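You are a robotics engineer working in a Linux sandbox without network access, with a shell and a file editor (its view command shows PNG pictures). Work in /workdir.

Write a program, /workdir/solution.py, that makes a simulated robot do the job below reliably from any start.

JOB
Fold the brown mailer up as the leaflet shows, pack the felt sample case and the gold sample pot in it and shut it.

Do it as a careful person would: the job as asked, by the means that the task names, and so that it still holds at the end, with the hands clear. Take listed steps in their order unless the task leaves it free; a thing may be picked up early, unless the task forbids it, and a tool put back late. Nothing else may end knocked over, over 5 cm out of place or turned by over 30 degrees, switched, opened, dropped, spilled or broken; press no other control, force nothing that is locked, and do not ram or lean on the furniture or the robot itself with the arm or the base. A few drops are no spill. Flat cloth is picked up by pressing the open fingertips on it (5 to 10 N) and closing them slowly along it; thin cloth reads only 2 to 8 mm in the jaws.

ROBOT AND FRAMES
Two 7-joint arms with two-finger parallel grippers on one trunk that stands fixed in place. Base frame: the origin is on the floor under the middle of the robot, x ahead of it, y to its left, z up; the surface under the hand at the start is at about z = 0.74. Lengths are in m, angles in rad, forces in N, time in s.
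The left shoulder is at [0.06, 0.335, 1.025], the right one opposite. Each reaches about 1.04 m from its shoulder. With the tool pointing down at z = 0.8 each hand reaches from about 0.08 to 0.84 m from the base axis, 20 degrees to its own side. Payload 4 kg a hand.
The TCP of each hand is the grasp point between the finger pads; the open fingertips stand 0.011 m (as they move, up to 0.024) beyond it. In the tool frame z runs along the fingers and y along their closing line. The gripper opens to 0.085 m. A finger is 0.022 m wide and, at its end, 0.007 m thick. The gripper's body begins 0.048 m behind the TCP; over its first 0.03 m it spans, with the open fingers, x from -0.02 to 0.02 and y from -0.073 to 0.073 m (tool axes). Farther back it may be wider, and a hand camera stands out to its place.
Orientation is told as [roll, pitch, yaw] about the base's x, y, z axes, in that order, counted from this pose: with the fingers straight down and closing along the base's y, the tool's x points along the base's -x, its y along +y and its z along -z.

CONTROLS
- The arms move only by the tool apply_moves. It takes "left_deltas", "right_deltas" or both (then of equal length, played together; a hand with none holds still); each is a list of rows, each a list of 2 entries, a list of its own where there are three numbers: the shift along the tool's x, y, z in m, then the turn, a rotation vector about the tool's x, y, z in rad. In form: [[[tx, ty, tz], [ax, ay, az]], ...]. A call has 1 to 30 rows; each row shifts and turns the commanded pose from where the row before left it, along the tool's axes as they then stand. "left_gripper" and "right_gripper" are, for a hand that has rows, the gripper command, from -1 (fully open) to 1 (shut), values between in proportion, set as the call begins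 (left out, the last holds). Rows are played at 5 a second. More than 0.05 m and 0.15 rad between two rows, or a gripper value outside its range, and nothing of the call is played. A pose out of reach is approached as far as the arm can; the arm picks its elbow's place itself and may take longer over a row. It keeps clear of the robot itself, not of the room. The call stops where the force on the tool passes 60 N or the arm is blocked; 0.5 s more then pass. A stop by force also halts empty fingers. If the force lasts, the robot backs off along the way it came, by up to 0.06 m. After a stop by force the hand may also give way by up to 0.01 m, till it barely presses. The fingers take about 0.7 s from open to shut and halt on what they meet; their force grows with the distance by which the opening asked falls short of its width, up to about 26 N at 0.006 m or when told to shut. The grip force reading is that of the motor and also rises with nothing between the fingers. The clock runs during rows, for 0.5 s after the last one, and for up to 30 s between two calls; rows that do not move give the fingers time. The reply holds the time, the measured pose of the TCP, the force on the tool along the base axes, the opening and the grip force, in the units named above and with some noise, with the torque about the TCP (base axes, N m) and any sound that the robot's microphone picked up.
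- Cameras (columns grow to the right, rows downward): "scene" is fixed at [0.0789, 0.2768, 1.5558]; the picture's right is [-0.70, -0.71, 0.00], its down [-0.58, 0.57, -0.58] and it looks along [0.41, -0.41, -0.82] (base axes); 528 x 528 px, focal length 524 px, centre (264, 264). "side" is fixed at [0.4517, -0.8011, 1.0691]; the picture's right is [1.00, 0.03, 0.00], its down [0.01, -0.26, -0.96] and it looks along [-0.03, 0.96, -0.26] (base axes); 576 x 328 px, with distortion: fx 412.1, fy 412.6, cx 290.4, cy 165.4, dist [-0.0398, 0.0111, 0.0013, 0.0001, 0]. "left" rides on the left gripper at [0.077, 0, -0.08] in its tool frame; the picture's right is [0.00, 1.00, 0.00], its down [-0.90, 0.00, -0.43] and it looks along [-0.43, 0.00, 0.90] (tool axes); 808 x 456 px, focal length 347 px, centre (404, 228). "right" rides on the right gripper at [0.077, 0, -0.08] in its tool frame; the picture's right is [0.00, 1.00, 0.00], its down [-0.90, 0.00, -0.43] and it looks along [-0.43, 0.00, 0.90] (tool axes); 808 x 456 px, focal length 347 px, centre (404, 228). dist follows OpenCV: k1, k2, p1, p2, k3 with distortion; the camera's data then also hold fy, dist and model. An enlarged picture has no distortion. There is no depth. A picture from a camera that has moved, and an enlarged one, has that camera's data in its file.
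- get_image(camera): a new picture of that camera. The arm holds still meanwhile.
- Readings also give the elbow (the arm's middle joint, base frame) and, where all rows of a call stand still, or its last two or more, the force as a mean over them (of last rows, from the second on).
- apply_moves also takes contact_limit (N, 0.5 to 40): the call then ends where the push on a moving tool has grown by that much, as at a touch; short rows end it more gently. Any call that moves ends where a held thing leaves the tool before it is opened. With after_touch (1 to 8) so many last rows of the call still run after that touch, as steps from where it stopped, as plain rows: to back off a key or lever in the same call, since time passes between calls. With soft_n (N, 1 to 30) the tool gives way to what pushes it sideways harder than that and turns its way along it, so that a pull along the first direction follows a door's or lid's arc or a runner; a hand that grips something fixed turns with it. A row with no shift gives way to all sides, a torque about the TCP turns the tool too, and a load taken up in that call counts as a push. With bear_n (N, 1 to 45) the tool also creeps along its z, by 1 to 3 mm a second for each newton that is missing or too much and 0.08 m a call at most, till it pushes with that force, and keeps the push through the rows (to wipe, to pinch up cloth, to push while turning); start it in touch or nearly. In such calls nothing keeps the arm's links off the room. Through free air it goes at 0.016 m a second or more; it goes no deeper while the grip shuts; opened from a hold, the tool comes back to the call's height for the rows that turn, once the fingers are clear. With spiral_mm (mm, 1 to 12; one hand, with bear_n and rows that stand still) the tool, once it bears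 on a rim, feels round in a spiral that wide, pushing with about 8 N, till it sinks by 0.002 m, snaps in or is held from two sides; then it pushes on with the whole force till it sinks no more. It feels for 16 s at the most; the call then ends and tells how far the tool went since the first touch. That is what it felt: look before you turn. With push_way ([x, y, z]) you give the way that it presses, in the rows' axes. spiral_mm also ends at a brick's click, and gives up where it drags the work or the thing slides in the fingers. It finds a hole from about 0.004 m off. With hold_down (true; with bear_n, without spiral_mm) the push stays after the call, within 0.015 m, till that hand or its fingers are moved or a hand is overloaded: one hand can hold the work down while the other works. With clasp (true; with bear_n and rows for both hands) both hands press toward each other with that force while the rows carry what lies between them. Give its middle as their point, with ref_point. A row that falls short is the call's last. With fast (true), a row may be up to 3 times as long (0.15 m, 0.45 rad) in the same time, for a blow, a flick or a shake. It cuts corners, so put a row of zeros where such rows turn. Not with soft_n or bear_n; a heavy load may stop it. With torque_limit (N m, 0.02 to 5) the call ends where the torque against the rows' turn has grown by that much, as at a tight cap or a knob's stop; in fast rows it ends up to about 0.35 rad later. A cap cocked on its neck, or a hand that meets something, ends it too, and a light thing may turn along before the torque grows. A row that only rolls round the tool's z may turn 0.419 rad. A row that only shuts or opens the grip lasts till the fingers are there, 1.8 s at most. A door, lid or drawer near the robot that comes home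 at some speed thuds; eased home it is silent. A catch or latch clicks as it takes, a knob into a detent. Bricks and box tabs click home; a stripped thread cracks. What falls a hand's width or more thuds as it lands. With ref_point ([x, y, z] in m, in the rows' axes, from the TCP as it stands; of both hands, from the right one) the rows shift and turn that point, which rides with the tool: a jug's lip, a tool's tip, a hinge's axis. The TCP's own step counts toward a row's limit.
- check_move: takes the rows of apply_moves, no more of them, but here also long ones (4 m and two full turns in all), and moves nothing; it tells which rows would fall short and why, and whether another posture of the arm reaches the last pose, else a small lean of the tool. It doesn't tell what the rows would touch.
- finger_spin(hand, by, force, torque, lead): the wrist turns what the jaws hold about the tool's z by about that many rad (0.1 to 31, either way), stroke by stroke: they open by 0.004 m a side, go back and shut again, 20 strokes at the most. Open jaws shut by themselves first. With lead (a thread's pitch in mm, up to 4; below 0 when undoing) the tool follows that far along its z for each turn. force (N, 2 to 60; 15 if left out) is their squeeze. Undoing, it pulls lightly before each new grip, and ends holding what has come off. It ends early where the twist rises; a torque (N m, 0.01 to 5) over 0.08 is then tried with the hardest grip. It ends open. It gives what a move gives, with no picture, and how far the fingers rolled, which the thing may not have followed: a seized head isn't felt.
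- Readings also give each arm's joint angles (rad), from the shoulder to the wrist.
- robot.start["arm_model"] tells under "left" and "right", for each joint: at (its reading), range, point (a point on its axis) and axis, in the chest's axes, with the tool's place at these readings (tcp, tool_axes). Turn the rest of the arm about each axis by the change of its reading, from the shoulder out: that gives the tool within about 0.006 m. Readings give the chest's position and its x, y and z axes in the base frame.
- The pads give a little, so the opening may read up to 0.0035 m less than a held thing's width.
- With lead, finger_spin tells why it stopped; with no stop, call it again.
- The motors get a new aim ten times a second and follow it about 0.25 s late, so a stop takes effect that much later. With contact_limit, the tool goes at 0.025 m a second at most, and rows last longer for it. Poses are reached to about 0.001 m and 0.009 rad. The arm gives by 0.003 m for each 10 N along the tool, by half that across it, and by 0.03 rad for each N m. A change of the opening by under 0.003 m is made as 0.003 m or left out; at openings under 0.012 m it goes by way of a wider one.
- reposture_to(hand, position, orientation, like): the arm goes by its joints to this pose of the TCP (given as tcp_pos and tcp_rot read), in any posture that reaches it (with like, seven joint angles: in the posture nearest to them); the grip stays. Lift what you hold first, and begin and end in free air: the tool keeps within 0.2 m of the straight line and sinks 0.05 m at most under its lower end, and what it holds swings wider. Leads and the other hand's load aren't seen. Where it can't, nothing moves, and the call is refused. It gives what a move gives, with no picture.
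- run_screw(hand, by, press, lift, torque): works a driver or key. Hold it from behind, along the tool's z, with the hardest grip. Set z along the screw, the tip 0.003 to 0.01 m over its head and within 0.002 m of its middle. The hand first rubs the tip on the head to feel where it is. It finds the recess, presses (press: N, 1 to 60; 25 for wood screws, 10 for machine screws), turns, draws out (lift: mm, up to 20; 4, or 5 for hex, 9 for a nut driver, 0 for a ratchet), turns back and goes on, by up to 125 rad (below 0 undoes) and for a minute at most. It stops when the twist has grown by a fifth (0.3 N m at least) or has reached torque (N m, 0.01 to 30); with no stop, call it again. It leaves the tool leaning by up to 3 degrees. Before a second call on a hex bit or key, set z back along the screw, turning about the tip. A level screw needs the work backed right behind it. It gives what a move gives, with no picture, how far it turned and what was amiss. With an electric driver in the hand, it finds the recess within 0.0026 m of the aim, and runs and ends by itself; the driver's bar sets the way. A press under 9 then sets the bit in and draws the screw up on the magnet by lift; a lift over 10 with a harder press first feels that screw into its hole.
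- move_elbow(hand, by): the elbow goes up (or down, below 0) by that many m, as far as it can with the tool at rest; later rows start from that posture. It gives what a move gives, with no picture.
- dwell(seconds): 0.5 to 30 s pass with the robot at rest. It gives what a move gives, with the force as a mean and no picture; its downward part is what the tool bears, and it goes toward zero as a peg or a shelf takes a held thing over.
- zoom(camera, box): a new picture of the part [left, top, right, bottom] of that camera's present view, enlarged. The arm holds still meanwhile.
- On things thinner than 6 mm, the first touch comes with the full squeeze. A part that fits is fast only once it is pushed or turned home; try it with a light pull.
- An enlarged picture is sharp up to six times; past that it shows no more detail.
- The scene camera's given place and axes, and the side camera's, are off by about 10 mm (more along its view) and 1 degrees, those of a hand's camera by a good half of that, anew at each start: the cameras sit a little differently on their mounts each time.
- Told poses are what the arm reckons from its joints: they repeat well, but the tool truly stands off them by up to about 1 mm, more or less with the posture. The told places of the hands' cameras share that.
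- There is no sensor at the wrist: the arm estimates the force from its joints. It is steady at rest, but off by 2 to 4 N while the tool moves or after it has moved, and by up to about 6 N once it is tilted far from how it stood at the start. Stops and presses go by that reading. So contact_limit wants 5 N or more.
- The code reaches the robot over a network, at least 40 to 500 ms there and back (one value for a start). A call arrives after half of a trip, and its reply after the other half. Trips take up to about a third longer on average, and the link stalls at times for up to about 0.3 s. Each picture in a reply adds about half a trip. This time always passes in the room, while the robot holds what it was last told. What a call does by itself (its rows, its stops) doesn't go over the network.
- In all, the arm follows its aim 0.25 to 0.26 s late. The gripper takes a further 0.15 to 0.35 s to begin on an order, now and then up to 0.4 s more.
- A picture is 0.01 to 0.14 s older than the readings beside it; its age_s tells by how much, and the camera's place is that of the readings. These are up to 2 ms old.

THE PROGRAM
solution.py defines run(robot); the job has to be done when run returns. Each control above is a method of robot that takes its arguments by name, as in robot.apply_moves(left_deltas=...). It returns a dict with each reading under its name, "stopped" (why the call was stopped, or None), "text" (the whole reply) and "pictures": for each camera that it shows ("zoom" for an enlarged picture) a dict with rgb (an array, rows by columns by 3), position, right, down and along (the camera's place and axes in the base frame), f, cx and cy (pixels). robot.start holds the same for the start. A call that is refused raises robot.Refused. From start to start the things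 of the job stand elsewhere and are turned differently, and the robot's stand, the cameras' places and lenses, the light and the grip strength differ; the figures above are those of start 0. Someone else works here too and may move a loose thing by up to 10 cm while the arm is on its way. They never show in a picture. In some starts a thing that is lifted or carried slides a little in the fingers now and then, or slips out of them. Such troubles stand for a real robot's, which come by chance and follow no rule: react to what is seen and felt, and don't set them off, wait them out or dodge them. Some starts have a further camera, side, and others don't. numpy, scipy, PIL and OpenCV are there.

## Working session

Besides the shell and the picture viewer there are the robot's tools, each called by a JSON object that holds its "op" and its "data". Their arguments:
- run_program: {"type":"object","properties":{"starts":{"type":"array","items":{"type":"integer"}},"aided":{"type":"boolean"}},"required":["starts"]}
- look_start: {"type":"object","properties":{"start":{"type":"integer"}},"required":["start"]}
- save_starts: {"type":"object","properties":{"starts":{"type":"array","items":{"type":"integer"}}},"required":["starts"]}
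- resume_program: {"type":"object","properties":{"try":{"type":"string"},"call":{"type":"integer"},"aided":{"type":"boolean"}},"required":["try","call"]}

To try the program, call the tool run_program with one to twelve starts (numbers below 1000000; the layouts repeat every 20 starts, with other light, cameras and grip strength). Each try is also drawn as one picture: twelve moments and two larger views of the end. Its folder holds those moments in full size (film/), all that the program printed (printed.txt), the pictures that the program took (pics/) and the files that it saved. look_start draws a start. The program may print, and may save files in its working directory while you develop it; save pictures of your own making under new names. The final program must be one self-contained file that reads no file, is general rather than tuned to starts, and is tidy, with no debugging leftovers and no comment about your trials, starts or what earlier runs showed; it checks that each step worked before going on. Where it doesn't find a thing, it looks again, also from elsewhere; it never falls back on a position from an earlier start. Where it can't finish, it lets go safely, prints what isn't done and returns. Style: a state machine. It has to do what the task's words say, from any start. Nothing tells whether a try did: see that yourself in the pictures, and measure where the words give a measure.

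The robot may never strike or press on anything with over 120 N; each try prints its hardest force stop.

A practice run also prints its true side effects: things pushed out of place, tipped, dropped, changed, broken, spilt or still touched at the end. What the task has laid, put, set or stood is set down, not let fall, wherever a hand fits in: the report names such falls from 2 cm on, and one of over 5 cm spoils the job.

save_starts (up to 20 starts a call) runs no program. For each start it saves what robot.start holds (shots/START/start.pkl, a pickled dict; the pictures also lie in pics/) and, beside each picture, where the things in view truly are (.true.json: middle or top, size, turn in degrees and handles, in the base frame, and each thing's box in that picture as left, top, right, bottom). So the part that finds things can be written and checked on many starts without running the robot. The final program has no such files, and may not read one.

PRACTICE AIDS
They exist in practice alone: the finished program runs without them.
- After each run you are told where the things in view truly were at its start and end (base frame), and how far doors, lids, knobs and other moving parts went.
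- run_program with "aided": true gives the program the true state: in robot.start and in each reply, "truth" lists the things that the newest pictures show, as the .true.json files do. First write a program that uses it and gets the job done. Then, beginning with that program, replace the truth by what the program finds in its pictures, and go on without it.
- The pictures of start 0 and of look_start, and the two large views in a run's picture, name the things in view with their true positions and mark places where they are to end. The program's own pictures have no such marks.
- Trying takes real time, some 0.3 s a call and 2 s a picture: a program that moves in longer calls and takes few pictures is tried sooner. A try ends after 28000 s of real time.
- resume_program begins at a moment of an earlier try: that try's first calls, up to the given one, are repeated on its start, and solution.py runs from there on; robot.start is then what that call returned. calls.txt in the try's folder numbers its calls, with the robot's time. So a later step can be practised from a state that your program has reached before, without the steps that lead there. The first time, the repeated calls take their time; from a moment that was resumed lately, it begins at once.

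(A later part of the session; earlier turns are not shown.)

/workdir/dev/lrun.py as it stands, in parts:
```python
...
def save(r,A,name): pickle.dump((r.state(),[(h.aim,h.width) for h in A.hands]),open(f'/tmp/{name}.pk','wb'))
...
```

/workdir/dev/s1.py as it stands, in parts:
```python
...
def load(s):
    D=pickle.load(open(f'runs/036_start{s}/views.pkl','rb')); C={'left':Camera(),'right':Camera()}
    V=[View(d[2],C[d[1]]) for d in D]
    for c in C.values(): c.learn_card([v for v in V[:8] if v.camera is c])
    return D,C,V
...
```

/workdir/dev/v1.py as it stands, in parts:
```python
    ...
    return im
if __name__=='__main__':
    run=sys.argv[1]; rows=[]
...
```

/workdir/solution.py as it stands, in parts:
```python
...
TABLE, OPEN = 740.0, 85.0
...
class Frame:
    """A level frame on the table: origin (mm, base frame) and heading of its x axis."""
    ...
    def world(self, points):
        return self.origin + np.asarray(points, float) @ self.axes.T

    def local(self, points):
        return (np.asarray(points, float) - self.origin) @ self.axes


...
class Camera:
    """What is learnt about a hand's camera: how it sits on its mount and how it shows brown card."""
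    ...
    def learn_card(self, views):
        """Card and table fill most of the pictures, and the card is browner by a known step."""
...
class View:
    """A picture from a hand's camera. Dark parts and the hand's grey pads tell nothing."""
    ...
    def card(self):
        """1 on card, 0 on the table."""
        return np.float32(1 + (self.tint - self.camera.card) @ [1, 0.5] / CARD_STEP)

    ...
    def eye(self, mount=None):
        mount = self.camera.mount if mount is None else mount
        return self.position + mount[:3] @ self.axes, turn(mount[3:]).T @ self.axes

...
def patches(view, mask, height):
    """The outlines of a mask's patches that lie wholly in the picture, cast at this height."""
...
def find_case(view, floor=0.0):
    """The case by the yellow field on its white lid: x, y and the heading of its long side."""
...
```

```bash
cd /workdir; sed -n 1026,1066p solution.py; sed -n 1135,1335p solution.py; sed -n 1512,1660p solution.py
```

```text
def patches(view, mask, height):
    """The outlines of a mask's patches that lie wholly in the picture, cast at this height."""
    mask = cv2.morphologyEx(np.uint8(mask), cv2.MORPH_OPEN, np.ones((2, 2)))
    for contour in cv2.findContours(mask, cv2.RETR_EXTERNAL, cv2.CHAIN_APPROX_NONE)[0]:
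        pixels = cv2.convexHull(contour)[:, 0] - 0.5
        if len(contour) > 25 and pixels.min() > 2 and (pixels.max(0) < np.array(mask.shape[::-1]) - 3).all():
            yield np.float32(view.cast(pixels, height))


def find_pot(view, floor=0.0):
    """The pot by its round red lid: x, y and, as it has none, a heading of 0."""
    for outline in patches(view, view.tint[..., 0] - view.camera.card[0] > 0.3, floor + 14):
        middle, sides, _ = cv2.minAreaRect(outline)
        if 38 < min(sides) < 50 and max(sides) < 58:
            return np.array([*middle, 0])


def find_case(view, floor=0.0):
    """The case by the yellow field on its white lid: x, y and the heading of its long side."""
    red, yellow = np.moveaxis(view.tint - view.camera.card, 2, 0)
    strip, finds = np.array([(x, y, 0) for x in range(-24, 25, 3) for y in range(19, 28, 2)]), {}
    for outline in patches(view, (yellow > 0.17) & (red < 0.2) & (red > -0.15), floor + 17):
        middle, sides, angle = cv2.minAreaRect(outline)
        if abs(max(sides) - FIELD[0]) < 6 and abs(min(sides) - FIELD[1]) < 5:
            field = Frame(*middle, TABLE + floor + 17, angle + 90 * (sides[1] > sides[0]))
            shades = np.array([sample(view.card, view.project(field.world(strip * (1, k, 1)))[None]).mean() for k in (1, -1)])
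            if shades.min() < WHITE:
                finds[shades.min()] = np.array([*field.world((0, np.sign(shades[1] - shades[0]) * FIELD[2], 0))[:2], field.yaw])
    return finds[min(finds)] if finds else None


def bare_table(view):
    """The large smooth regions of the table's colour."""
    colours = cv2.GaussianBlur(np.dstack([0.5 * view.light, view.tint]), (0, 0), 1.3)
    slope = np.sqrt((cv2.Sobel(colours, -1, 1, 0) ** 2 + cv2.Sobel(colours, -1, 0, 1) ** 2).sum(2)) / 8
    smooth = cv2.morphologyEx(np.uint8(slope < max(0.012, 2 * np.percentile(slope, 35))), cv2.MORPH_OPEN, np.ones((5, 5)))
    _, labels, stats, _ = cv2.connectedComponentsWithStats(smooth & view.lit)
    return np.isin(labels, [k for k in np.flatnonzero(stats[:, 4] > 3000) if k and -0.14 < np.median(view.card[labels == k]) < 0.27])

class Item:
    """A thing to pack: how to find it, its width in the fingers, and its place and the hand's spin in the tray."""

    def __init__(self, name, find, width, radius, spot, spin):
        self.name, self.find, self.width, self.radius, self.spot, self.spin = name, find, width, radius, spot, spin
        self.round = radius == width / 2
        self.pose, self.hand, self.laid = None, None, False

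    def hand_pose(self, frame, at, spin):
        """The pose of its hand, which leans a little toward its camera, with the fingertips at this place."""
        return self.hand.place(frame, at, spin, turn([0, 0, spin - FRONT])[:2, :2] @ [0, -6], width=self.width)

    def turned_from(self, pose):
        return 0 if self.round else (self.pose[2] - pose[2] + 90) % 180 - 90

    def lies_at(self, pose, within=5):
        """Whether it lies within so many mm, and degrees, of this pose."""
        return np.linalg.norm((self.pose - pose)[:2]) < within and abs(self.turned_from(pose)) < within


GRIP_Z, CARRY_Z = 5, 26          # of the fingertips over a thing's underside, and over the table on the way
WAYPOINT = 228, -45              # beside the tray, where a hand can roll freely
LOOKOUTS = (((150, -20, 265), FRONT, (10, -5)), ((165, 20, 265), BACK, (15, -12)), ((180, 30, 265), OUTWARD, (0, 0)),
            ((260, 150, 265), BACK, (0, 0)), ((280, -40, 265), BACK, (-5, -15)))
HAND_BALLS = [(82, 0, 112, 20), (60, 30, 165, 25), (60, -30, 165, 25), (-44, 0, 115, 18), (0, 0, 140, 40),
              (0, 62, 60, 16), (0, -62, 60, 16), (0, 58, 95, 16), (0, -58, 95, 16)]
SPRUNG_SIDE = {"outer": 49, "top": 40, "inner": 66}       # rolled in, but let go before its tabs have clicked
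FINISHED_SIDE = {"outer": 90, "top": 88, "inner": 92, "front ear": 90, "back ear": 90}


class Job:
    """The state machine. Each state looks first, does what is left of its step and checks the result."""

    def __init__(self, robot):
        self.robot, self.arms = robot, Arms(robot)
        self.folder, (self.left, self.right) = Folder(self.arms), self.arms.hands
        self.cameras = {hand: Camera() for hand in self.arms.hands}
        self.case = Item("felt sample case", find_case, 42, 36, (27, 0), -110)
        self.pot = Item("gold sample pot", find_pot, 44, 22, (37, 0), -142)
        self.angles, self.latched, self.carrying = dict.fromkeys(PANELS, 0), set(), None
        self.folded = set()                              # the creases whose sweep went all the way
        self.in_work = self.upset = ()                  # the creases being folded, and those to gauge anew after trouble
        self.chart = self.first = self.second = None
        left, right = self.arms.hands
        self.states = {  # state: (what it does, the state to go on from after trouble)
            "find the things": (self.survey, None),
            "make room": (self.make_room, None),
            "square the blank": (self.square, None),
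            "loosen the front wall": (self.loosen_front, "square the blank"),
            "raise the back wall": (self.raise_back, None),
            "move the blank to the work place": (lambda: self.shift(self.second), None),
            "raise the front wall": (self.raise_front, None),
            "fold the right ears in": (lambda: self.fold_ears(right), "raise the front wall"),
            "roll the right wall in": (lambda: self.fold_side(right), "raise the front wall"),
            "fold the left ears in": (lambda: self.fold_ears(left), None),
            "roll the left wall in": (lambda: self.fold_side(left), "fold the left ears in"),
            "press the right wall home": (self.press_right_wall, None),
            "pack the felt sample case": (lambda: self.pack(self.case), None),
            "pack the gold sample pot": (lambda: self.pack(self.pot), "pack the felt sample case"),
            "stand the lid up": (self.stand_lid_up, None),
            "fold the wings in": (self.fold_wings, None),
            "bend the tuck flap": (self.bend_tuck, None),
            "shut the lid": (self.shut, "stand the lid up")}

    def run(self):
        names, troubles = list(self.states), {}
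        state = names[0]
        while state is not None:
            action, fallback = self.states[state]
            try:
                action()
                state = (names + [None])[names.index(state) + 1]
            except (Trouble, self.robot.Refused) as trouble:
                print(f"Trouble at '{state}': {trouble}")
                troubles[state] = troubles.get(state, 0) + 1
                self.retreat()
                self.upset = self.in_work
                if troubles[state] > 4:
                    print("Not done:", ", ".join(names[names.index(state):]) + ".")
                    return
                state = fallback or state
        print("Done: the mailer is folded, packed and shut.")

    def both(self, value):
        return dict.fromkeys(self.arms.hands, value)

    # -- looking

    def look(self, *hands):
        return [View(self.robot.get_image(camera=hand.name)["pictures"][hand.name], self.cameras[hand], hand.pads())
                for hand in hands or self.arms.hands]

    def look_from(self, frame, lookout):
        self.arms.travel({hand: hand.place(frame, *lookout, width=OPEN) for hand in self.arms.hands}, self.both(OPEN))
        return self.look()

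    def track(self, views, unsure):
        """Fits the mailer to these pictures; tells whether the fit is sound."""
        last, fits, unsure = self.folder.frame.pose, [], list(dict.fromkeys([*self.upset, *unsure]))
        for pose in last, search(views, self.angles, last, (120, 120, 36)):
            angles = gauge(views, pose, self.angles, unsure)
            loose = {name: 1.5 if name.split()[0] in self.latched and "wing" not in name else 5 for name in angles if angles[name]}
            fits.append(Fit(views, pose, angles, loose))
            if fits[0].sound and fits[0].bare < 0.01:
                break
        fit = max(fits, key=lambda fit: cover(views, fit.pose, fit.angles))
        if fit.sound:
            self.folder.frame, self.angles, self.upset = table_frame(fit.pose), fit.angles, ()
        return fit.sound

    def locate(self, *unsure):
        """Finds the mailer and the angles of these creases, from elsewhere if need be."""
        if self.track(self.look(), unsure):
            return
        if self.folder.holder or self.folder.clamper or self.carrying:
            raise Trouble("the mailer is not as expected")
        self.rise()
        frame, views = square_frame(*self.folder.frame.pose[:2]), []
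        for lookout in LOOKOUTS[1:]:
            views += self.look_from(frame, lookout)
            if self.track(views, unsure) or self.track(views, [name for name in PANELS if self.angles[name] or name in unsure]):
                return
        raise Trouble("the mailer is not in sight")

    def spot(self, item, views):
        """Takes a thing's pose from the nearest picture that shows it; tells whether one did."""
        finds = [(np.linalg.norm(view.position - [*pose[:2], TABLE]), view, pose) for view in views if (pose := item.find(view)) is not None]
        if finds:
            _, view, item.pose = min(finds, key=lambda find: find[0])
            if self.in_tray(item) and (pose := item.find(view, CARD)) is not None:
                item.pose = pose
        return bool(finds)

    def seek(self, item):
        self.rise()
        frame = square_frame(*self.folder.frame.pose[:2])
        if not any(self.spot(item, self.look_from(frame, LOOKOUTS[k])) for k in (4, 3, 1, 2)):
            raise Trouble(f"the {item.name} is not in sight")

    def in_tray(self, item):
        return bool(self.latched) and (abs(self.folder.frame.local([*item.pose[:2], TABLE])[:2]) < (HALF_X, HALF_Y)).all()

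    # -- getting ready and getting out

    def ready(self, stations, *unsure):
        """Parks the hands, finds the mailer and, if it has strayed, brings it back to the work place."""
        self.in_work = unsure or self.in_work
        self.folder.park(stations)
        self.locate(*unsure)
        movable = self.angles["back"] > 70 and self.angles["lid"] < 15 and not self.folder.holder
        if movable and self.strayed(self.second, 35, 10):
            self.shift(self.second)
        self.folder.park(stations)

    def strayed(self, goal, distance, angle):
        miss = self.folder.frame.pose - goal.pose
        return np.hypot(*miss[:2]) > distance or abs(miss[2]) > angle

    def expect(self, what, least):
        """Checks that these creases stand at these angles at least."""
        self.locate(*least)
        if any(self.angles[name] < angle for name, angle in least.items()):
            raise Trouble(f"{what} did not stay")

    def rise(self):
        """Takes both hands straight up, over the lid's height, and out to their sides."""
        frame = square_frame(*self.folder.frame.pose[:2])
        self.arms.travel({hand: hand.shifted(z=max(0, 255 - hand.tip_in(frame)[2])) for hand in self.arms.hands})
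        for hand in self.arms.hands:
            self.folder.unflip(hand)
            spin = np.clip(hand.spin_in(frame), OUTWARD, FRONT)
            self.arms.travel({hand: hand.place(frame, (150 if spin > -135 else 200, -50, 255), spin)})

    def retreat(self):
        """Sets down what is carried, lets go of the mailer and takes the hands clear."""
        self.folder.holder = self.folder.clamper = None
        for step in self.set_down, *(lambda hand=hand: self.let_go(hand) for hand in self.arms.hands), self.rise:
            try:
                step()
            except (Trouble, self.robot.Refused) as trouble:
                print("Trouble in letting go:", trouble)

    def let_go(self, hand):
        hand.aim = hand.pose.copy()
        if hand.opening > 1.3 and hand.width < max(30, hand.opening - 2):
            self.arms.move({hand: [hand.aim] * 2}, {hand: np.clip(hand.opening + 8, 30, OPEN)})
        if hand.tip_in(self.folder.frame)[2] < 230:
            self.arms.travel({hand: hand.drawn_back(50)}, step=20)

    def set_down(self):
        """Lowers a carried thing till it touches, and lets go of it."""
        if self.carrying:
            item, self.carrying = self.carrying, None
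            hand = item.hand
            self.arms.move({hand: hand.shifted(z=GRIP_Z - 6 - hand.tip_in(self.folder.frame)[2])}, step=3, contact_limit=6)
            self.arms.move({hand: [hand.aim] * 3}, {hand: min(max(item.width, hand.opening) + 8, OPEN)})
            self.arms.travel({hand: hand.shifted(z=25)}, step=15)

    # -- the blank

    def survey(self):
    def over(self, item, spin, z):
        return item.hand_pose(square_frame(*item.pose[:2]), (0, 0, z), spin)

    def packing(self, item, x, y, z):
        return item.hand_pose(self.folder.frame, (x, y, z), item.spin)

    def grip_spin(self, item, opening, liked):
        """The hand's spin, of those that fit the thing, that keeps clearest of all around it and on its way to the tray."""
        other = self.pot if item is self.case else self.case
        solids = solids_at(self.folder.frame.pose, self.angles)
        around = np.array([a + t * (b - a) for solid in solids for a in solid[::2] for b in solid[1::2] for t in np.linspace(0, 1, 9)])
        around = np.vstack([around[around[:, 2] > TABLE + 6], [(*(other.pose[:2] + other.radius * np.array([cos(a), sin(a)])), TABLE + 12) for a in range(0, 360, 20)]])
        balls = np.array(HAND_BALLS + [(0, k * (opening / 2 + 5), z, 10) for k in (1, -1) for z in (5, 20, 35)])

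        def points(pose):
            return pose[:3] + (balls[:, :3] * [1, 1, -1] + [0, 0, 15]) @ tool_axes(pose).T

        def cost(spin):
            grip, way = self.over(item, spin, GRIP_Z), self.route(item, self.folder.frame, spin, CARRY_Z)
            poses = [grip] if self.in_tray(item) or not self.latched else [grip, *np.linspace(*way[:2], 10)]
            gaps = np.min([cdist(points(pose), around).min(1) for pose in poses], 0) - balls[:, 3]
            rooms = self.chart.room_at(points(grip)) - balls[:, 3]
            return 0.05 * abs(spin - liked) + np.clip(8 - gaps, 0, None).sum() + 0.1 * np.clip(8 - rooms, 0, 40).sum()
        along = item.hand.side * item.pose[2] + 90
        return min(range(-390, -99, 15) if item.round else [s for s in along + 180 * np.arange(-4, 3) if -400 < s < -95], key=cost)

    def route(self, item, frame, spin, z):
        """From beside the tray to a thing, round the tray's walls and lid."""
        x, y = frame.local([*item.pose[:2], TABLE])[:2] * [item.hand.side, 1]
        corners = [WAYPOINT, (max(x, WAYPOINT[0]), y)] if self.latched else []
        end = self.over(item, spin, z)
        return [np.r_[item.hand.place(frame, (*corner, 0), spin)[:2], end[2:]] for corner in corners] + [end]

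    def pick(self, item, frame):
        """Comes down on a thing, anew each time that it is not where it was seen, grips it and lifts it a little."""
        wary = True
        for _ in range(7):
            inside = self.in_tray(item)
            hand = item.hand = item.hand if inside and item.hand else self.left if item.pose[1] > frame.origin[1] else self.right
            opening = item.width + 11 if inside else 76
            spin, seen = self.grip_spin(item, opening, item.spin if inside else INWARD), item.pose.copy()
            path = [self.packing(item, *item.spot, 120)] if inside else self.route(item, frame, spin, 110)
            if np.linalg.norm((path[-1] - hand.aim)[:3]) < 110:
                path = path[-1:]
            self.arms.travel({hand: [np.r_[path[0][:2], max(hand.aim[2], path[0][2]), hand.aim[3:]]] + path}, {hand: 76})
            if not self.spot(item, self.look(hand)):
                self.seek(item)
            elif item.lies_at(seen) and not self.draw_clear(item, spin):
                aimed = item.pose.copy()
                if self.straddle(item, spin + hand.side * item.turned_from(seen), opening, wary):
                    break
                wary = not (self.spot(item, self.look(hand)) and item.lies_at(aimed))
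        else:
            raise Trouble(f"the {item.name} does not lie still in sight")
        item.laid = inside
        self.arms.move({hand: [hand.aim] * 4}, {hand: 0})
        self.carrying = item
        self.arms.move({hand: hand.shifted(z=9)}, step=5)
        self.check_grip(item)
        return hand

    def straddle(self, item, spin, opening, wary):
        """Lowers the open fingers round a thing; if wary, with a look from just over it and one from the bottom.
        Tells whether it lies between them. If not, they go back up."""
        def still_there():
            pose = item.find(self.look(hand)[0], floor) if wary else item.pose
            return pose is not None and item.lies_at(pose, 8)
        hand, floor = item.hand, CARD if self.in_tray(item) else 0
        self.arms.travel({hand: self.over(item, spin, 70 if floor else 36)}, {hand: opening})
        if still_there() and self.arms.move({hand: self.over(item, spin, floor + GRIP_Z)}, step=5, contact_limit=8) and still_there():
            return True
        self.arms.travel({hand: self.over(item, spin, 110)}, step=25)
        return False

    def draw_clear(self, item, spin):
        """A thing that lies too near a wall for the fingers is drawn away by a fingertip on its top. Tells whether it was."""
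        hand, other, inside, place = item.hand, self.arms.other(item.hand), self.in_tray(item), self.place_of(item)
        if not self.latched or (self.near_spot(item, 9) if inside else (abs(place) > (HALF_X + 75, HALF_Y + 60)).any()):
            return False
        x, y = item.spot + 5 * np.tanh((item.spot - place) / 8) if inside else (HALF_X + 105, min(place[1], -10))
        way = self.folder.frame.world((hand.side * x, y, 0))[:2] - item.pose[:2]
        if inside:
            self.folder.clamp(other)
        self.arms.move({}, {hand: 0})
        self.arms.travel({hand: self.over(item, spin, 36) + np.r_[7 * way / np.linalg.norm(way), 0, 0, 0, 0]})
        if self.arms.touch(hand, 24):
            self.arms.move({hand: [hand.shifted(z=-2), hand.shifted(*way, -2)]}, step=7)
            item.pose[:2] += way
        self.arms.travel({hand: hand.shifted(z=95)}, step=25)
        if inside:
            self.folder.release(other)
            self.locate()
        return True

    def place_of(self, item):
        """Where a thing lies in the mailer's frame, with x toward its hand's side."""
        return self.folder.frame.local([*item.pose[:2], TABLE])[:2] * [item.hand.side, 1]

    def near_spot(self, item, within):
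        return abs(self.place_of(item) - item.spot).max() < within

    def check_grip(self, item):
        if abs(item.hand.opening - item.width) > 4:
            self.carrying = item if item.hand.opening > 8 else None
            raise Trouble(f"the {item.name} is not in the fingers")

    def pack(self, item):
        self.ready(self.both(AT_BACK))
        self.spot(item, self.look())
        if item.laid and self.near_spot(item, 11):
            return
        hand = self.pick(item, self.folder.frame)
        pose = partial(self.packing, item)
        if not self.in_tray(item):
            spin = hand.spin_in(square_frame(0, 0))
            self.arms.travel({hand: self.route(item, self.folder.frame, spin, CARRY_Z)[::-1] + [pose(*WAYPOINT, CARRY_Z)]}, step=25)
            self.check_grip(item)
            self.locate()
            self.arms.travel({hand: [pose(205, -25, 35), pose(160, -15, 84), pose(*item.spot, 84)]}, step=30)
            self.check_grip(item)
        self.arms.move({hand: pose(*item.spot, CARD + GRIP_Z + 10)}, step=20)
        self.check_grip(item)
        self.set_down()
        item.laid = True
        self.arms.travel({hand: pose(*item.spot, 85)}, step=20)
        self.arms.travel({hand: pose(*item.spot, 120)}, {hand: 76})
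        item.pose[:2] = hand.pose[:2]
        if not (self.spot(item, self.look(hand)) and self.near_spot(item, 11)):
            raise Trouble(f"the {item.name} does not lie at its place")

    # -- the lid

    def tuck_edge(self):
        """The y and z of the tuck flap's free edge."""
        return slabs(self.angles)[list(PANELS).index("tuck")][3, 1:]

    def stand_lid_up(self):
        """A lid whose tuck flap has missed the tray stays half open, and has to start afresh."""
        self.ready(self.both(ABOVE), "lid", "tuck")
        if 15 < self.angles["lid"] < 65:
            self.folder.park({self.right: AT_BACK})
            self.folder.stand_lid_up(self.left, self.right, self.tuck_edge())
            self.angles["lid"] = -5
            self.ready(self.both(ABOVE), "lid", "tuck")
            if self.angles["lid"] > 15:
                raise Trouble("the lid did not stay up")

    def fold_wings(self):
        wings = {hand: hand.name + " wing" for hand in (self.right, self.left)}
```

```bash
cd /workdir; python - <<'E'
from PIL import Image, ImageDraw
import glob,os
fs=sorted(glob.glob('runs/069_start1000/pics/*_left.png'))
fs=[f for f in fs if int(os.path.basename(f)[:3])>=420]
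print([os.path.basename(f)[:3] for f in fs])
fs=fs[:20]
W,H=404,228
im=Image.new('RGB',(W*4,H*5))
for i,f in enumerate(fs):
    a=Image.open(f).convert('RGB').resize((W,H)); ImageDraw.Draw(a).text((3,3),os.path.basename(f),fill=(255,255,0))
    im.paste(a,((i%4)*W,(i//4)*H))
im.save('/tmp/m1000.png')
E
```

```text
['434', '442', '444', '449', '451', '453', '460', '475', '477', '483', '488', '491', '494', '498', '505', '507', '514', '519', '522', '526', '530', '538', '540', '547', '553', '557', '560', '564', '571', '573', '580', '587', '590', '593', '598']
```

View /tmp/m1000.png

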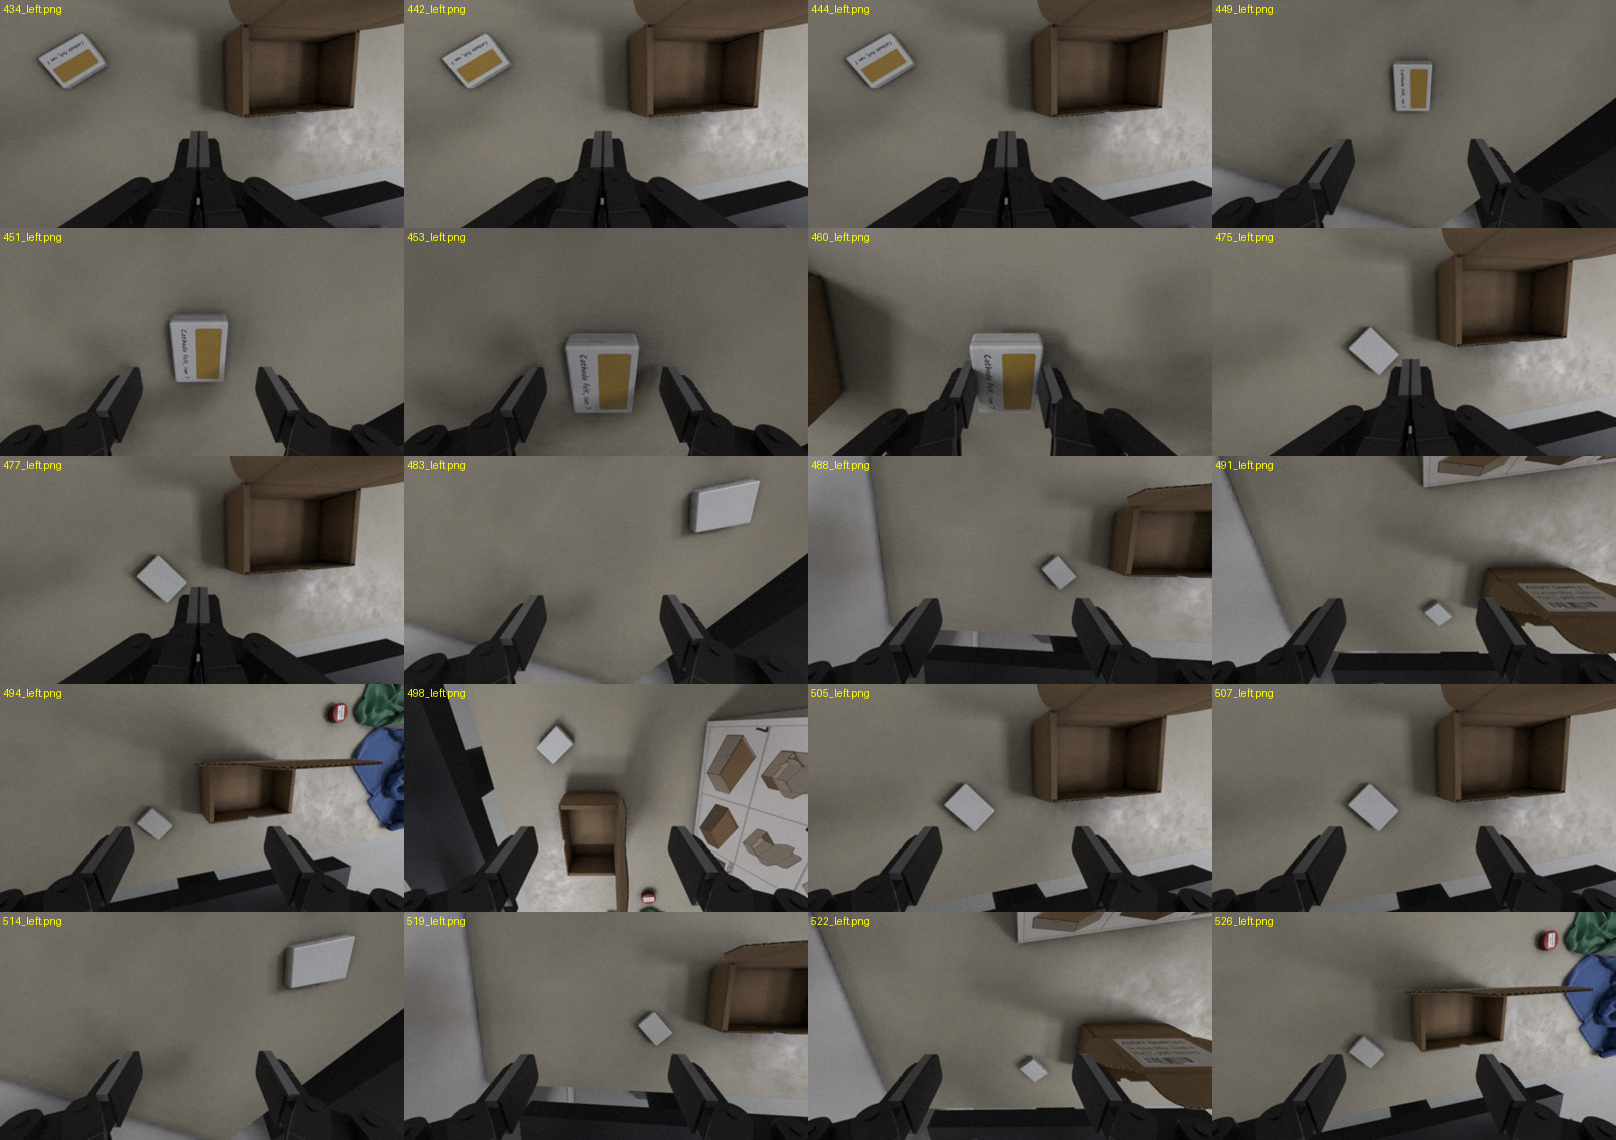

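```bash
cd /workdir; sed -n 775,784p solution.py; sed -n 827,895p solution.py; grep -n "WHITE\|FIELD" solution.py; grep -n "\.find\b\|\.find(" solution.py; python - <<'E'
import json,glob
f=glob.glob('shots/0/**/*.true.json',recursive=True)[0]
d=json.load(open(f))
for t in (d if isinstance(d,list) else d.get('things',d)):
    if 'case' in str(t) or 'pot' in str(t): print(t)
E
cat runs/069_start1000/pics/488_left.json; cat dev/ed.py; ls -d runs/069* runs/068* runs/067*
```

```text
CARD_STEP = 0.205                                         # how much browner card is than the table (log colour ratio)
WHITE = 0.05                                              # the case's lid is less brown than this (table 0, card 1)
DARK = 0.9                                                # how much darker than most of a picture tells nothing (log)
MOUNT_SPREAD = [6, 6, 16, 0.7, 0.7, 0.7]                  # how far a hand's camera may sit off its given place and axes
SWINGS = {"ear": (-50, 91), "lid": (-20, 91), "outer": (0, 91)}
FIELD = 47.5, 18, 7                                       # the case's yellow field: length, width and how far off its middle
WORK_Y = -55


def sample(image, pixels, outside=np.nan):
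    flat = np.float32(pixels).reshape(-1, pixels.shape[-2], 2)
    return cv2.remap(image, flat[..., 0], flat[..., 1], cv2.INTER_LINEAR, borderValue=outside).reshape(pixels.shape[:-1])


class Camera:
    """What is learnt about a hand's camera: how it sits on its mount and how it shows brown card."""

    def __init__(self):
        self.mount, self.card = np.zeros(6), None

    def learn_card(self, views):
        """Card and table fill most of the pictures, and the card is browner by a known step."""
        tints = np.concatenate([view.tint[::3, ::3][view.lit[::3, ::3]] for view in views])
        brown = tints @ [1, 0.5]
        counts, levels = np.histogram(brown, np.arange(-0.5, 0.9, 0.01))
        counts = cv2.GaussianBlur(np.float32(counts), (0, 0), 2).ravel()
        step = round(CARD_STEP / 0.01)
        level = levels[step + np.argmax(counts[step:] * counts[:-step])]
        self.card = np.median(tints[abs(brown - level) < 0.06], 0)


class View:
    """A picture from a hand's camera. Dark parts and the hand's grey pads tell nothing."""

    def __init__(self, picture, camera, pads):
        self.camera, self.rgb = camera, picture["rgb"]
        self.position = np.array(picture["position"]) * 1000
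        self.axes = np.array([picture["right"], picture["down"], picture["along"]])
        self.focal = np.array([picture["f"], picture.get("fy", picture["f"])])
        self.centre = np.array([picture["cx"], picture["cy"]]) - 0.5
        if "dist" in picture:
            lens = np.vstack([np.c_[np.diag(self.focal), self.centre], [0, 0, 1]])
            self.rgb = cv2.undistort(self.rgb, lens, np.array(picture["dist"], float))
        logs = np.log(cv2.GaussianBlur(np.float32(self.rgb), (0, 0), 1.0) + 4)
        self.light, self.tint = logs.mean(2), logs[..., :2] - logs[..., 1:]
        self.lit = (self.light > np.percentile(self.light, 70) - DARK) & (self.silhouette(pads) == 0)

    @cached_property
    def card(self):
        """1 on card, 0 on the table."""
        return np.float32(1 + (self.tint - self.camera.card) @ [1, 0.5] / CARD_STEP)

    @cached_property
    def evidence(self):
        """1 on card, -1 on the table, 0 where something else hides both."""
        known = self.lit & (self.card > -0.5) & (self.card < 1.9)
        return np.float32(np.clip(2 * self.card - 1, -1, 1) * known)

    def forget(self):
        """Drops what was worked out from the card's colour."""
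        for name in "card", "evidence":
            vars(self).pop(name, None)

    def eye(self, mount=None):
        mount = self.camera.mount if mount is None else mount
        return self.position + mount[:3] @ self.axes, turn(mount[3:]).T @ self.axes

    def project(self, points, mount=None):
        position, axes = self.eye(mount)
        seen = (points - position) @ axes.T
        return seen[..., :2] / np.maximum(seen[..., 2:], 20) * self.focal + self.centre

    def cast(self, pixels, height):
        """Where the rays through these pixels come down to this height over the table."""
        position, axes = self.eye()
        rays = np.c_[(pixels - self.centre) / self.focal, np.ones(len(pixels))] @ axes
        return (position + rays * (TABLE + height - position[2]) / np.minimum(rays[:, 2:], -0.05))[:, :2]

777:WHITE = 0.05                                              # the case's lid is less brown than this (table 0, card 1)
781:FIELD = 47.5, 18, 7                                       # the case's yellow field: length, width and how far off its middle
1051:        if abs(max(sides) - FIELD[0]) < 6 and abs(min(sides) - FIELD[1]) < 5:
1054:            if shades.min() < WHITE:
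1055:                finds[shades.min()] = np.array([*field.world((0, np.sign(shades[1] - shades[0]) * FIELD[2], 0))[:2], field.yaw])
1139:        self.name, self.find, self.width, self.radius, self.spot, self.spin = name, find, width, radius, spot, spin
1261:        finds = [(np.linalg.norm(view.position - [*pose[:2], TABLE]), view, pose) for view in views if (pose := item.find(view)) is not None]
1264:            if self.in_tray(item) and (pose := item.find(view, CARD)) is not None:
1577:            pose = item.find(self.look(hand)[0], floor) if wary else item.pose
{'name': 'felt sample case', 'centre': [0.473, 0.232, 0.748], 'size': [0.058, 0.042, 0.017], 'yaw': 121.0, 'tilt': 0, 'foot_top_z': [0.74, 0.757], 'box': [296, 166, 321, 180]}
{'name': 'gold sample pot', 'centre': [0.528, -0.282, 0.748], 'size': [0.044, 0.044, 0.017], 'yaw': -175.0, 'tilt': 0, 'foot_top_z': [0.74, 0.757], 'box': [338, 264, 369, 290]}
{"position": [0.4694, 0.2166, 1.1126], "right": [0.0082, -0.9962, -0.0858], "down": [-0.9838, -0.0235, 0.1777], "along": [-0.1791, 0.083, -0.9803], "f": 347.3, "cx": 404.0, "cy": 228.0, "age_s": 0.023}def sub(fn,a,b):
    fn='/workdir/dev/'+fn+'.py'; s=open(fn).read(); assert s.count(a)==1,(fn,a,s.count(a)); open(fn,'w').write(s.replace(a,b))
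def between(fn,a,b,new):
    fn='/workdir/dev/'+fn+'.py'; s=open(fn).read(); assert s.count(a)==1,(fn,a); i=s.index(a); j=s.index(b,i); open(fn,'w').write(s[:i]+new+s[j:])
runs/067_start820
runs/067_start831
runs/068_start902
runs/068_start903
runs/068_start906
runs/068_start907
runs/068_start910
runs/068_start912
runs/068_start914
runs/068_start917
runs/068_start918
runs/068_start919
runs/069_start1000
runs/069_start1002
runs/069_start1003
runs/069_start1006
runs/069_start1007
runs/069_start1010
runs/069_start1011
runs/069_start1012
runs/069_start1017
runs/069_start1018
```

```bash
cd /workdir; sed -n 136,146p solution.py; cat > /tmp/t.py <<'E'
import sys,json,glob,os,numpy as np,cv2
sys.path.insert(0,'/workdir')
from PIL import Image
from solution import *
CASE = 58, 42
def find_plain(view, floor=0.0, dbg=False):
    white = view.lit & (view.card < THR)
    for outline in patches(view, white, floor + 17):
        middle, sides, angle = cv2.minAreaRect(outline)
        top = Frame(*middle, TABLE, angle + 90 * (sides[1] > sides[0]))
        flanks = np.sort(sides)[::-1] - CASE
        fill=cv2.contourArea(outline)/(np.prod(sides)+1e-9)
        if dbg and min(sides)>25 and max(sides)<100: print('     cand',np.round(middle),np.round(sides),round(fill,2))
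        if flanks.min() > -4 and flanks.max() < 14 and fill > 0.85:
            away = -np.sign(top.local(view.eye()[0])[:2])
            return np.array([*top.world((*(away * flanks.clip(0) / 2), 0))[:2], top.yaw])
def load(f,cam):
    d=json.load(open(f[:-4]+'.json')); d['rgb']=np.array(Image.open(f).convert('RGB')); return View(d,cam,[])
if __name__=='__main__':
    run=sys.argv[1]; THR=float(sys.argv[2]); lo=int(sys.argv[3]); hi=int(sys.argv[4])
    for side in 'left','right':
        fs=sorted(glob.glob(f'runs/{run}/pics/*_{side}.png'))
        cam=Camera(); cam.learn_card([load(f,cam) for f in fs[:3]])
        for f in fs:
            if not lo<=int(os.path.basename(f)[:3])<=hi: continue
            v=load(f,cam)
            a,b=find_case(v),find_plain(v,dbg=len(sys.argv)>5)
            print(os.path.basename(f), None if a is None else a.round(), None if b is None else b.round())
            if side=='left' and f.endswith('488_left.png'):
                Image.fromarray(np.uint8(np.clip(128+128*v.card,0,255))).save('/tmp/card.png')
                for p in (502,232),(300,200),(620,330): print(v.card[p[1],p[0]], v.light[p[1],p[0]])
E
python /tmp/t.py 069_start1000 -0.3 430 545 d
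```

```text
        return frame.local(self.aim[:3] + tip_length(self.width) * tool_axes(self.aim)[:, 2]) * [self.side, 1, 1]

    def pads(self):
        """The corners of the two finger pads, with a margin."""
        half, tip = self.opening / 2, tip_length(min(self.opening, OPEN))
        corners = np.array([(x, half + y, tip + z) for x in (-13, 13) for y in (-2.5, 10) for z in (3, -42)])
        return [self.pose[:3] + corners * (1, k, 1) @ tool_axes(self.pose).T for k in (1, -1)]

    def pinches(self):
        return self.width == 0 and self.opening > 1.3

     cand [485. 248.] [46. 60.] 0.97
434_left.png [486. 249. 121.] [486. 250. 121.]
     cand [485. 247.] [46. 60.] 0.97
442_left.png [486. 249. 121.] [486. 250. 122.]
     cand [485. 248.] [45. 60.] 0.98
444_left.png [486. 250. 121.] [486. 249. 121.]
     cand [485. 240.] [43. 62.] 0.98
449_left.png [484. 241. 121.] [485. 242. 121.]
     cand [486. 239.] [42. 64.] 0.96
451_left.png [484. 242. 121.] [484. 241. 122.]
     cand [486. 238.] [42. 66.] 0.96
453_left.png [484. 242. 121.] [484. 241. 121.]
     cand [428. 167.] [83. 74.] 0.79
460_left.png None None
     cand [400. 147.] [58. 43.] 0.98
475_left.png None [399. 147.  43.]
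     cand [400. 147.] [59. 43.] 0.97
477_left.png None [399. 147.  43.]
     cand [400. 140.] [58. 43.] 0.98
483_left.png None [399. 140.  42.]
     cand [ 392. -114.] [35. 41.] 0.62
     cand [400. 146.] [58. 42.] 0.97
488_left.png None [400. 146.  42.]
-0.42573962 4.9549794
0.05623459 4.726544
-0.08779582 4.8765273
     cand [402. 146.] [59. 45.] 0.94
491_left.png None [400. 147.  40.]
     cand [ 171. -142.] [79. 28.] 0.75
     cand [400. 146.] [58. 44.] 0.96
494_left.png None [399. 147.  43.]
     cand [ 193. -312.] [26. 31.] 0.69
     cand [392. 151.] [59. 43.] 0.98
498_left.png [390. -60.  91.] [392. 151.  42.]
     cand [247.  -3.] [31. 99.] 0.87
     cand [400. 147.] [59. 43.] 0.98
505_left.png None [399. 147.  43.]
     cand [400. 147.] [59. 44.] 0.98
507_left.png None [399. 148.  43.]
     cand [400. 140.] [57. 45.] 0.96
514_left.png None [399. 141.  42.]
     cand [400. 146.] [58. 43.] 0.96
519_left.png None [401. 146.  41.]
     cand [402. 145.] [58. 44.] 0.96
522_left.png None [401. 146.  42.]
     cand [ 170. -135.] [84. 28.] 0.74
     cand [ 216. -254.] [81. 29.] 0.67
     cand [400. 146.] [58. 43.] 0.95
526_left.png None [400. 147.  43.]
     cand [ -16. -242.] [72. 59.] 0.77
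     cand [392. 151.] [59. 44.] 0.97
530_left.png None [391. 151.  42.]
     cand [247.  -2.] [98. 31.] 0.87
     cand [399. 147.] [59. 44.] 0.98
538_left.png None [398. 148.  43.]
     cand [247.  -2.] [31. 98.] 0.87
     cand [400. 148.] [60. 44.] 0.96
540_left.png None [398. 148.  42.]
435_right.png None None
443_right.png None None
445_right.png None None
     cand [403. 164.] [27. 63.] 0.81
461_right.png None None
     cand [401. 114.] [63. 47.] 0.92
476_right.png None [401. 118.  43.]
     cand [402. 113.] [64. 51.] 0.89
478_right.png None [401. 118.  42.]
489_right.png None None
492_right.png None None
     cand [264. -33.] [27. 76.] 0.84
     cand [408. 123.] [56. 48.] 0.85
495_right.png None [406. 125.  43.]
     cand [403. 105.] [58. 49.] 0.91
499_right.png None [400. 108.  42.]
     cand [400. 113.] [64. 47.] 0.88
506_right.png None [401. 117.  44.]
     cand [400. 114.] [64. 46.] 0.91
508_right.png None [401. 118.  45.]
520_right.png None None
523_right.png None None
     cand [264. -34.] [26. 75.] 0.85
     cand [408. 122.] [56. 49.] 0.87
527_right.png None [406. 124.  43.]
     cand [402. 106.] [58. 48.] 0.91
531_right.png None [400. 108.  42.]
     cand [402. 112.] [63. 53.] 0.9
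539_right.png None [400. 118.  42.]
     cand [260.  18.] [26. 70.] 0.8
     cand [402. 112.] [64. 52.] 0.9
541_right.png None [401. 118.  42.]
```

```bash
cd /workdir; cat > /tmp/t2.py <<'E'
import sys,json,glob,os,numpy as np,cv2
sys.path.insert(0,'/workdir'); sys.path.insert(0,'/tmp')
import t
from t import *
from multiprocessing import Pool
cv2.setNumThreads(1)
def one(run):
    out=[]; both=only=0; errs=[]; extra=[]; used={}
    for side in 'left','right':
        fs=sorted(glob.glob(f'{run}/pics/*_{side}.png'))
        cam=Camera(); cam.learn_card([load(f,cam) for f in fs[:3]])
        last=None
        for f in fs:
            n=int(os.path.basename(f)[:3])
            v=load(f,cam); a=find_case(v); b=None
            if n>380:
                for t.THR in (-0.3,-0.15,0.05,0.4):
                    b=t.find_plain(v)
                    if b is not None: used[t.THR]=used.get(t.THR,0)+1; break
                if a is not None and b is not None: both+=1; errs.append(round(float(np.hypot(*(a-b)[:2]))))
                elif a is not None: only+=1; out.append(os.path.basename(f)[:5])
                elif b is not None: extra.append((os.path.basename(f)[:5],b.round().astype(int).tolist(), None if last is None else round(float(np.hypot(*(b-last)[:2])))))
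            if a is not None: last=a
    return f"{run} both {both} label only {only} {out} used {used} errs {errs}\n    extra {extra}"
with Pool(8) as p:
    for r in p.map(one,[r for r in sorted(glob.glob('runs/069*')) if '1000' not in r]): print(r)
E
time python /tmp/t2.py; python - <<'E'
from PIL import Image
import glob,json
ims=[]
for s in range(20):
    for f in glob.glob(f'/workdir/shots/{s}/**/*side.true.json',recursive=True):
        d=json.load(open(f)); d=d if isinstance(d,list) else d.get('things',d)
        for t in d:
            if t['name']=='gold sample pot':
                b=t['box']; c=((b[0]+b[2])//2,(b[1]+b[3])//2)
                ims.append(Image.open(f.replace('.true.json','.png')).convert('RGB').crop((c[0]-30,c[1]-22,c[0]+30,c[1]+22)).resize((300,220),Image.BICUBIC))
im=Image.new('RGB',(1200,220))
for i,a in enumerate(ims[:4]): im.paste(a,(300*i,0))
im.save('/tmp/pot.png')
E
```

```text
runs/069_start1002 both 10 label only 4 ['535_r', '602_r', '606_r', '610_r'] used {-0.3: 9, -0.15: 7, 0.05: 6} errs [1, 1, 1, 1, 3, 3, 1, 2, 3, 3]
    extra [('503_l', [445, -28, 19], 4), ('505_l', [445, -28, 20], 4), ('516_l', [445, -28, 20], 4), ('532_l', [445, -35, 19], 8), ('534_l', [446, -35, 20], 8), ('538_l', [447, -30, 20], 3), ('550_l', [448, -29, 19], 2), ('579_l', [447, -34, 19], 7), ('581_l', [447, -34, 19], 7), ('584_l', [448, -30, 19], 2), ('601_l', [448, -34, 19], 7), ('605_l', [449, -30, 18], 2)]
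runs/069_start1003 both 15 label only 2 ['474_l', '476_l'] used {-0.3: 12, 0.05: 2, -0.15: 8} errs [1, 1, 2, 1, 0, 1, 2, 2, 1, 2, 2, 3, 2, 2, 1]
    extra [('445_l', [451, -34, 21], 14), ('447_l', [452, -34, 21], 14), ('458_l', [452, -35, 21], 14), ('480_l', [455, -35, 21], 13), ('492_l', [456, -35, 20], 13), ('523_l', [451, -24, 18], 2), ('475_r', [446, -31, 20], 1)]
runs/069_start1006 both 23 label only 4 ['452_l', '666_r', '668_r', '672_r'] used {-0.3: 9, -0.15: 17, 0.05: 5} errs [1, 1, 1, 1, 1, 2, 2, 3, 1, 67, 66, 5, 4, 2, 2, 1, 2, 2, 2, 2, 2, 3, 2]
    extra [('601_l', [447, -44, 21], 66), ('617_l', [454, -31, 20], 73), ('619_l', [454, -31, 20], 73), ('623_l', [451, -46, 21], 70), ('635_l', [451, -46, 21], 71), ('665_l', [454, -31, 21], 74), ('667_l', [454, -31, 20], 73), ('688_l', [455, -31, 21], 13)]
runs/069_start1007 both 17 label only 4 ['490_r', '493_r', '537_r', '562_r'] used {-0.3: 11, -0.15: 8, 0.05: 7} errs [1, 1, 1, 0, 0, 1, 0, 116, 4, 4, 65, 2, 3, 2, 2, 2, 3]
    extra [('460_l', [452, -39, 20], 15), ('462_l', [452, -39, 20], 15), ('507_l', [458, -40, 19], 65), ('536_l', [464, -37, 19], 70), ('538_l', [464, -37, 18], 70), ('542_l', [458, -40, 19], 65), ('561_l', [463, -38, 19], 70), ('564_l', [458, -41, 19], 65), ('483_r', [451, -27, 20], 10)]
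runs/069_start1010 both 18 label only 3 ['394_l', '622_r', '626_r'] used {-0.3: 9, -0.15: 13, 0.05: 6, 0.4: 1} errs [2, 2, 1, 1, 2, 2, 3, 3, 2, 62, 2, 2, 1, 2, 3, 2, 3, 1]
    extra [('520_l', [427, -33, 22], 14), ('522_l', [427, -33, 22], 14), ('549_l', [439, -29, 21], 73), ('551_l', [439, -29, 21], 73), ('555_l', [430, -34, 22], 65), ('567_l', [430, -34, 23], 65), ('597_l', [440, -30, 21], 75), ('599_l', [440, -30, 21], 74), ('603_l', [431, -36, 21], 67), ('621_l', [440, -32, 22], 75), ('625_l', [432, -38, 21], 67)]
runs/069_start1011 both 15 label only 0 [] used {-0.3: 8, -0.15: 11, 0.05: 7} errs [1, 1, 0, 1, 1, 3, 3, 1, 12, 11, 3, 3, 3, 2, 2]
    extra [('454_l', [441, -30, 21], 20), ('456_l', [440, -30, 21], 20), ('468_l', [441, -30, 21], 20), ('483_l', [451, -44, 20], 19), ('485_l', [451, -44, 21], 19), ('489_l', [442, -31, 20], 18), ('502_l', [443, -30, 20], 18), ('530_l', [451, -43, 20], 18), ('532_l', [451, -43, 20], 18), ('536_l', [442, -30, 20], 18), ('555_l', [452, -43, 20], 18)]
runs/069_start1012 both 23 label only 0 [] used {-0.3: 12, -0.15: 10, 0.05: 7} errs [1, 1, 1, 1, 2, 2, 1, 3, 3, 3, 4, 1, 1, 1, 1, 0, 1, 2, 0, 2, 2, 1, 1]
    extra [('484_l', [450, -34, 21], 9), ('486_l', [450, -34, 21], 9), ('497_l', [450, -34, 21], 10), ('520_l', [452, -35, 21], 9), ('532_l', [452, -35, 21], 8), ('583_l', [458, -36, 20], 4)]
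runs/069_start1017 both 17 label only 0 [] used {-0.3: 12, -0.15: 9, 0.05: 8} errs [1, 1, 1, 1, 2, 2, 1, 0, 0, 0, 1, 2, 0, 0, 0, 0, 0]
    extra [('427_l', [442, -28, 22], 3), ('429_l', [442, -28, 23], 3), ('446_l', [442, -29, 22], 3), ('462_l', [445, -31, 21], 2), ('464_l', [445, -31, 21], 2), ('468_l', [445, -29, 23], 1), ('480_l', [445, -29, 22], 1), ('509_l', [446, -29, 22], 1), ('511_l', [446, -29, 21], 1), ('515_l', [447, -28, 21], 2), ('533_l', [447, -30, 21], 2), ('537_l', [447, -28, 22], 2)]
runs/069_start1018 both 16 label only 0 [] used {-0.3: 7, -0.15: 12, 0.05: 7} errs [1, 2, 1, 1, 85, 1, 1, 2, 2, 1, 0, 1, 2, 2, 3, 2]
    extra [('469_l', [449, -11, 20], 18), ('483_l', [449, -11, 20], 85), ('499_l', [437, -11, 19], 78), ('501_l', [438, -10, 19], 79), ('505_l', [453, -12, 21], 87), ('518_l', [453, -12, 20], 87), ('547_l', [439, -10, 20], 79), ('549_l', [439, -10, 21], 79), ('573_l', [439, -11, 19], 16), ('574_r', [447, -10, 19], 11)]
real	0m41.581s
user	1m6.767s
sys	0m4.363s
```

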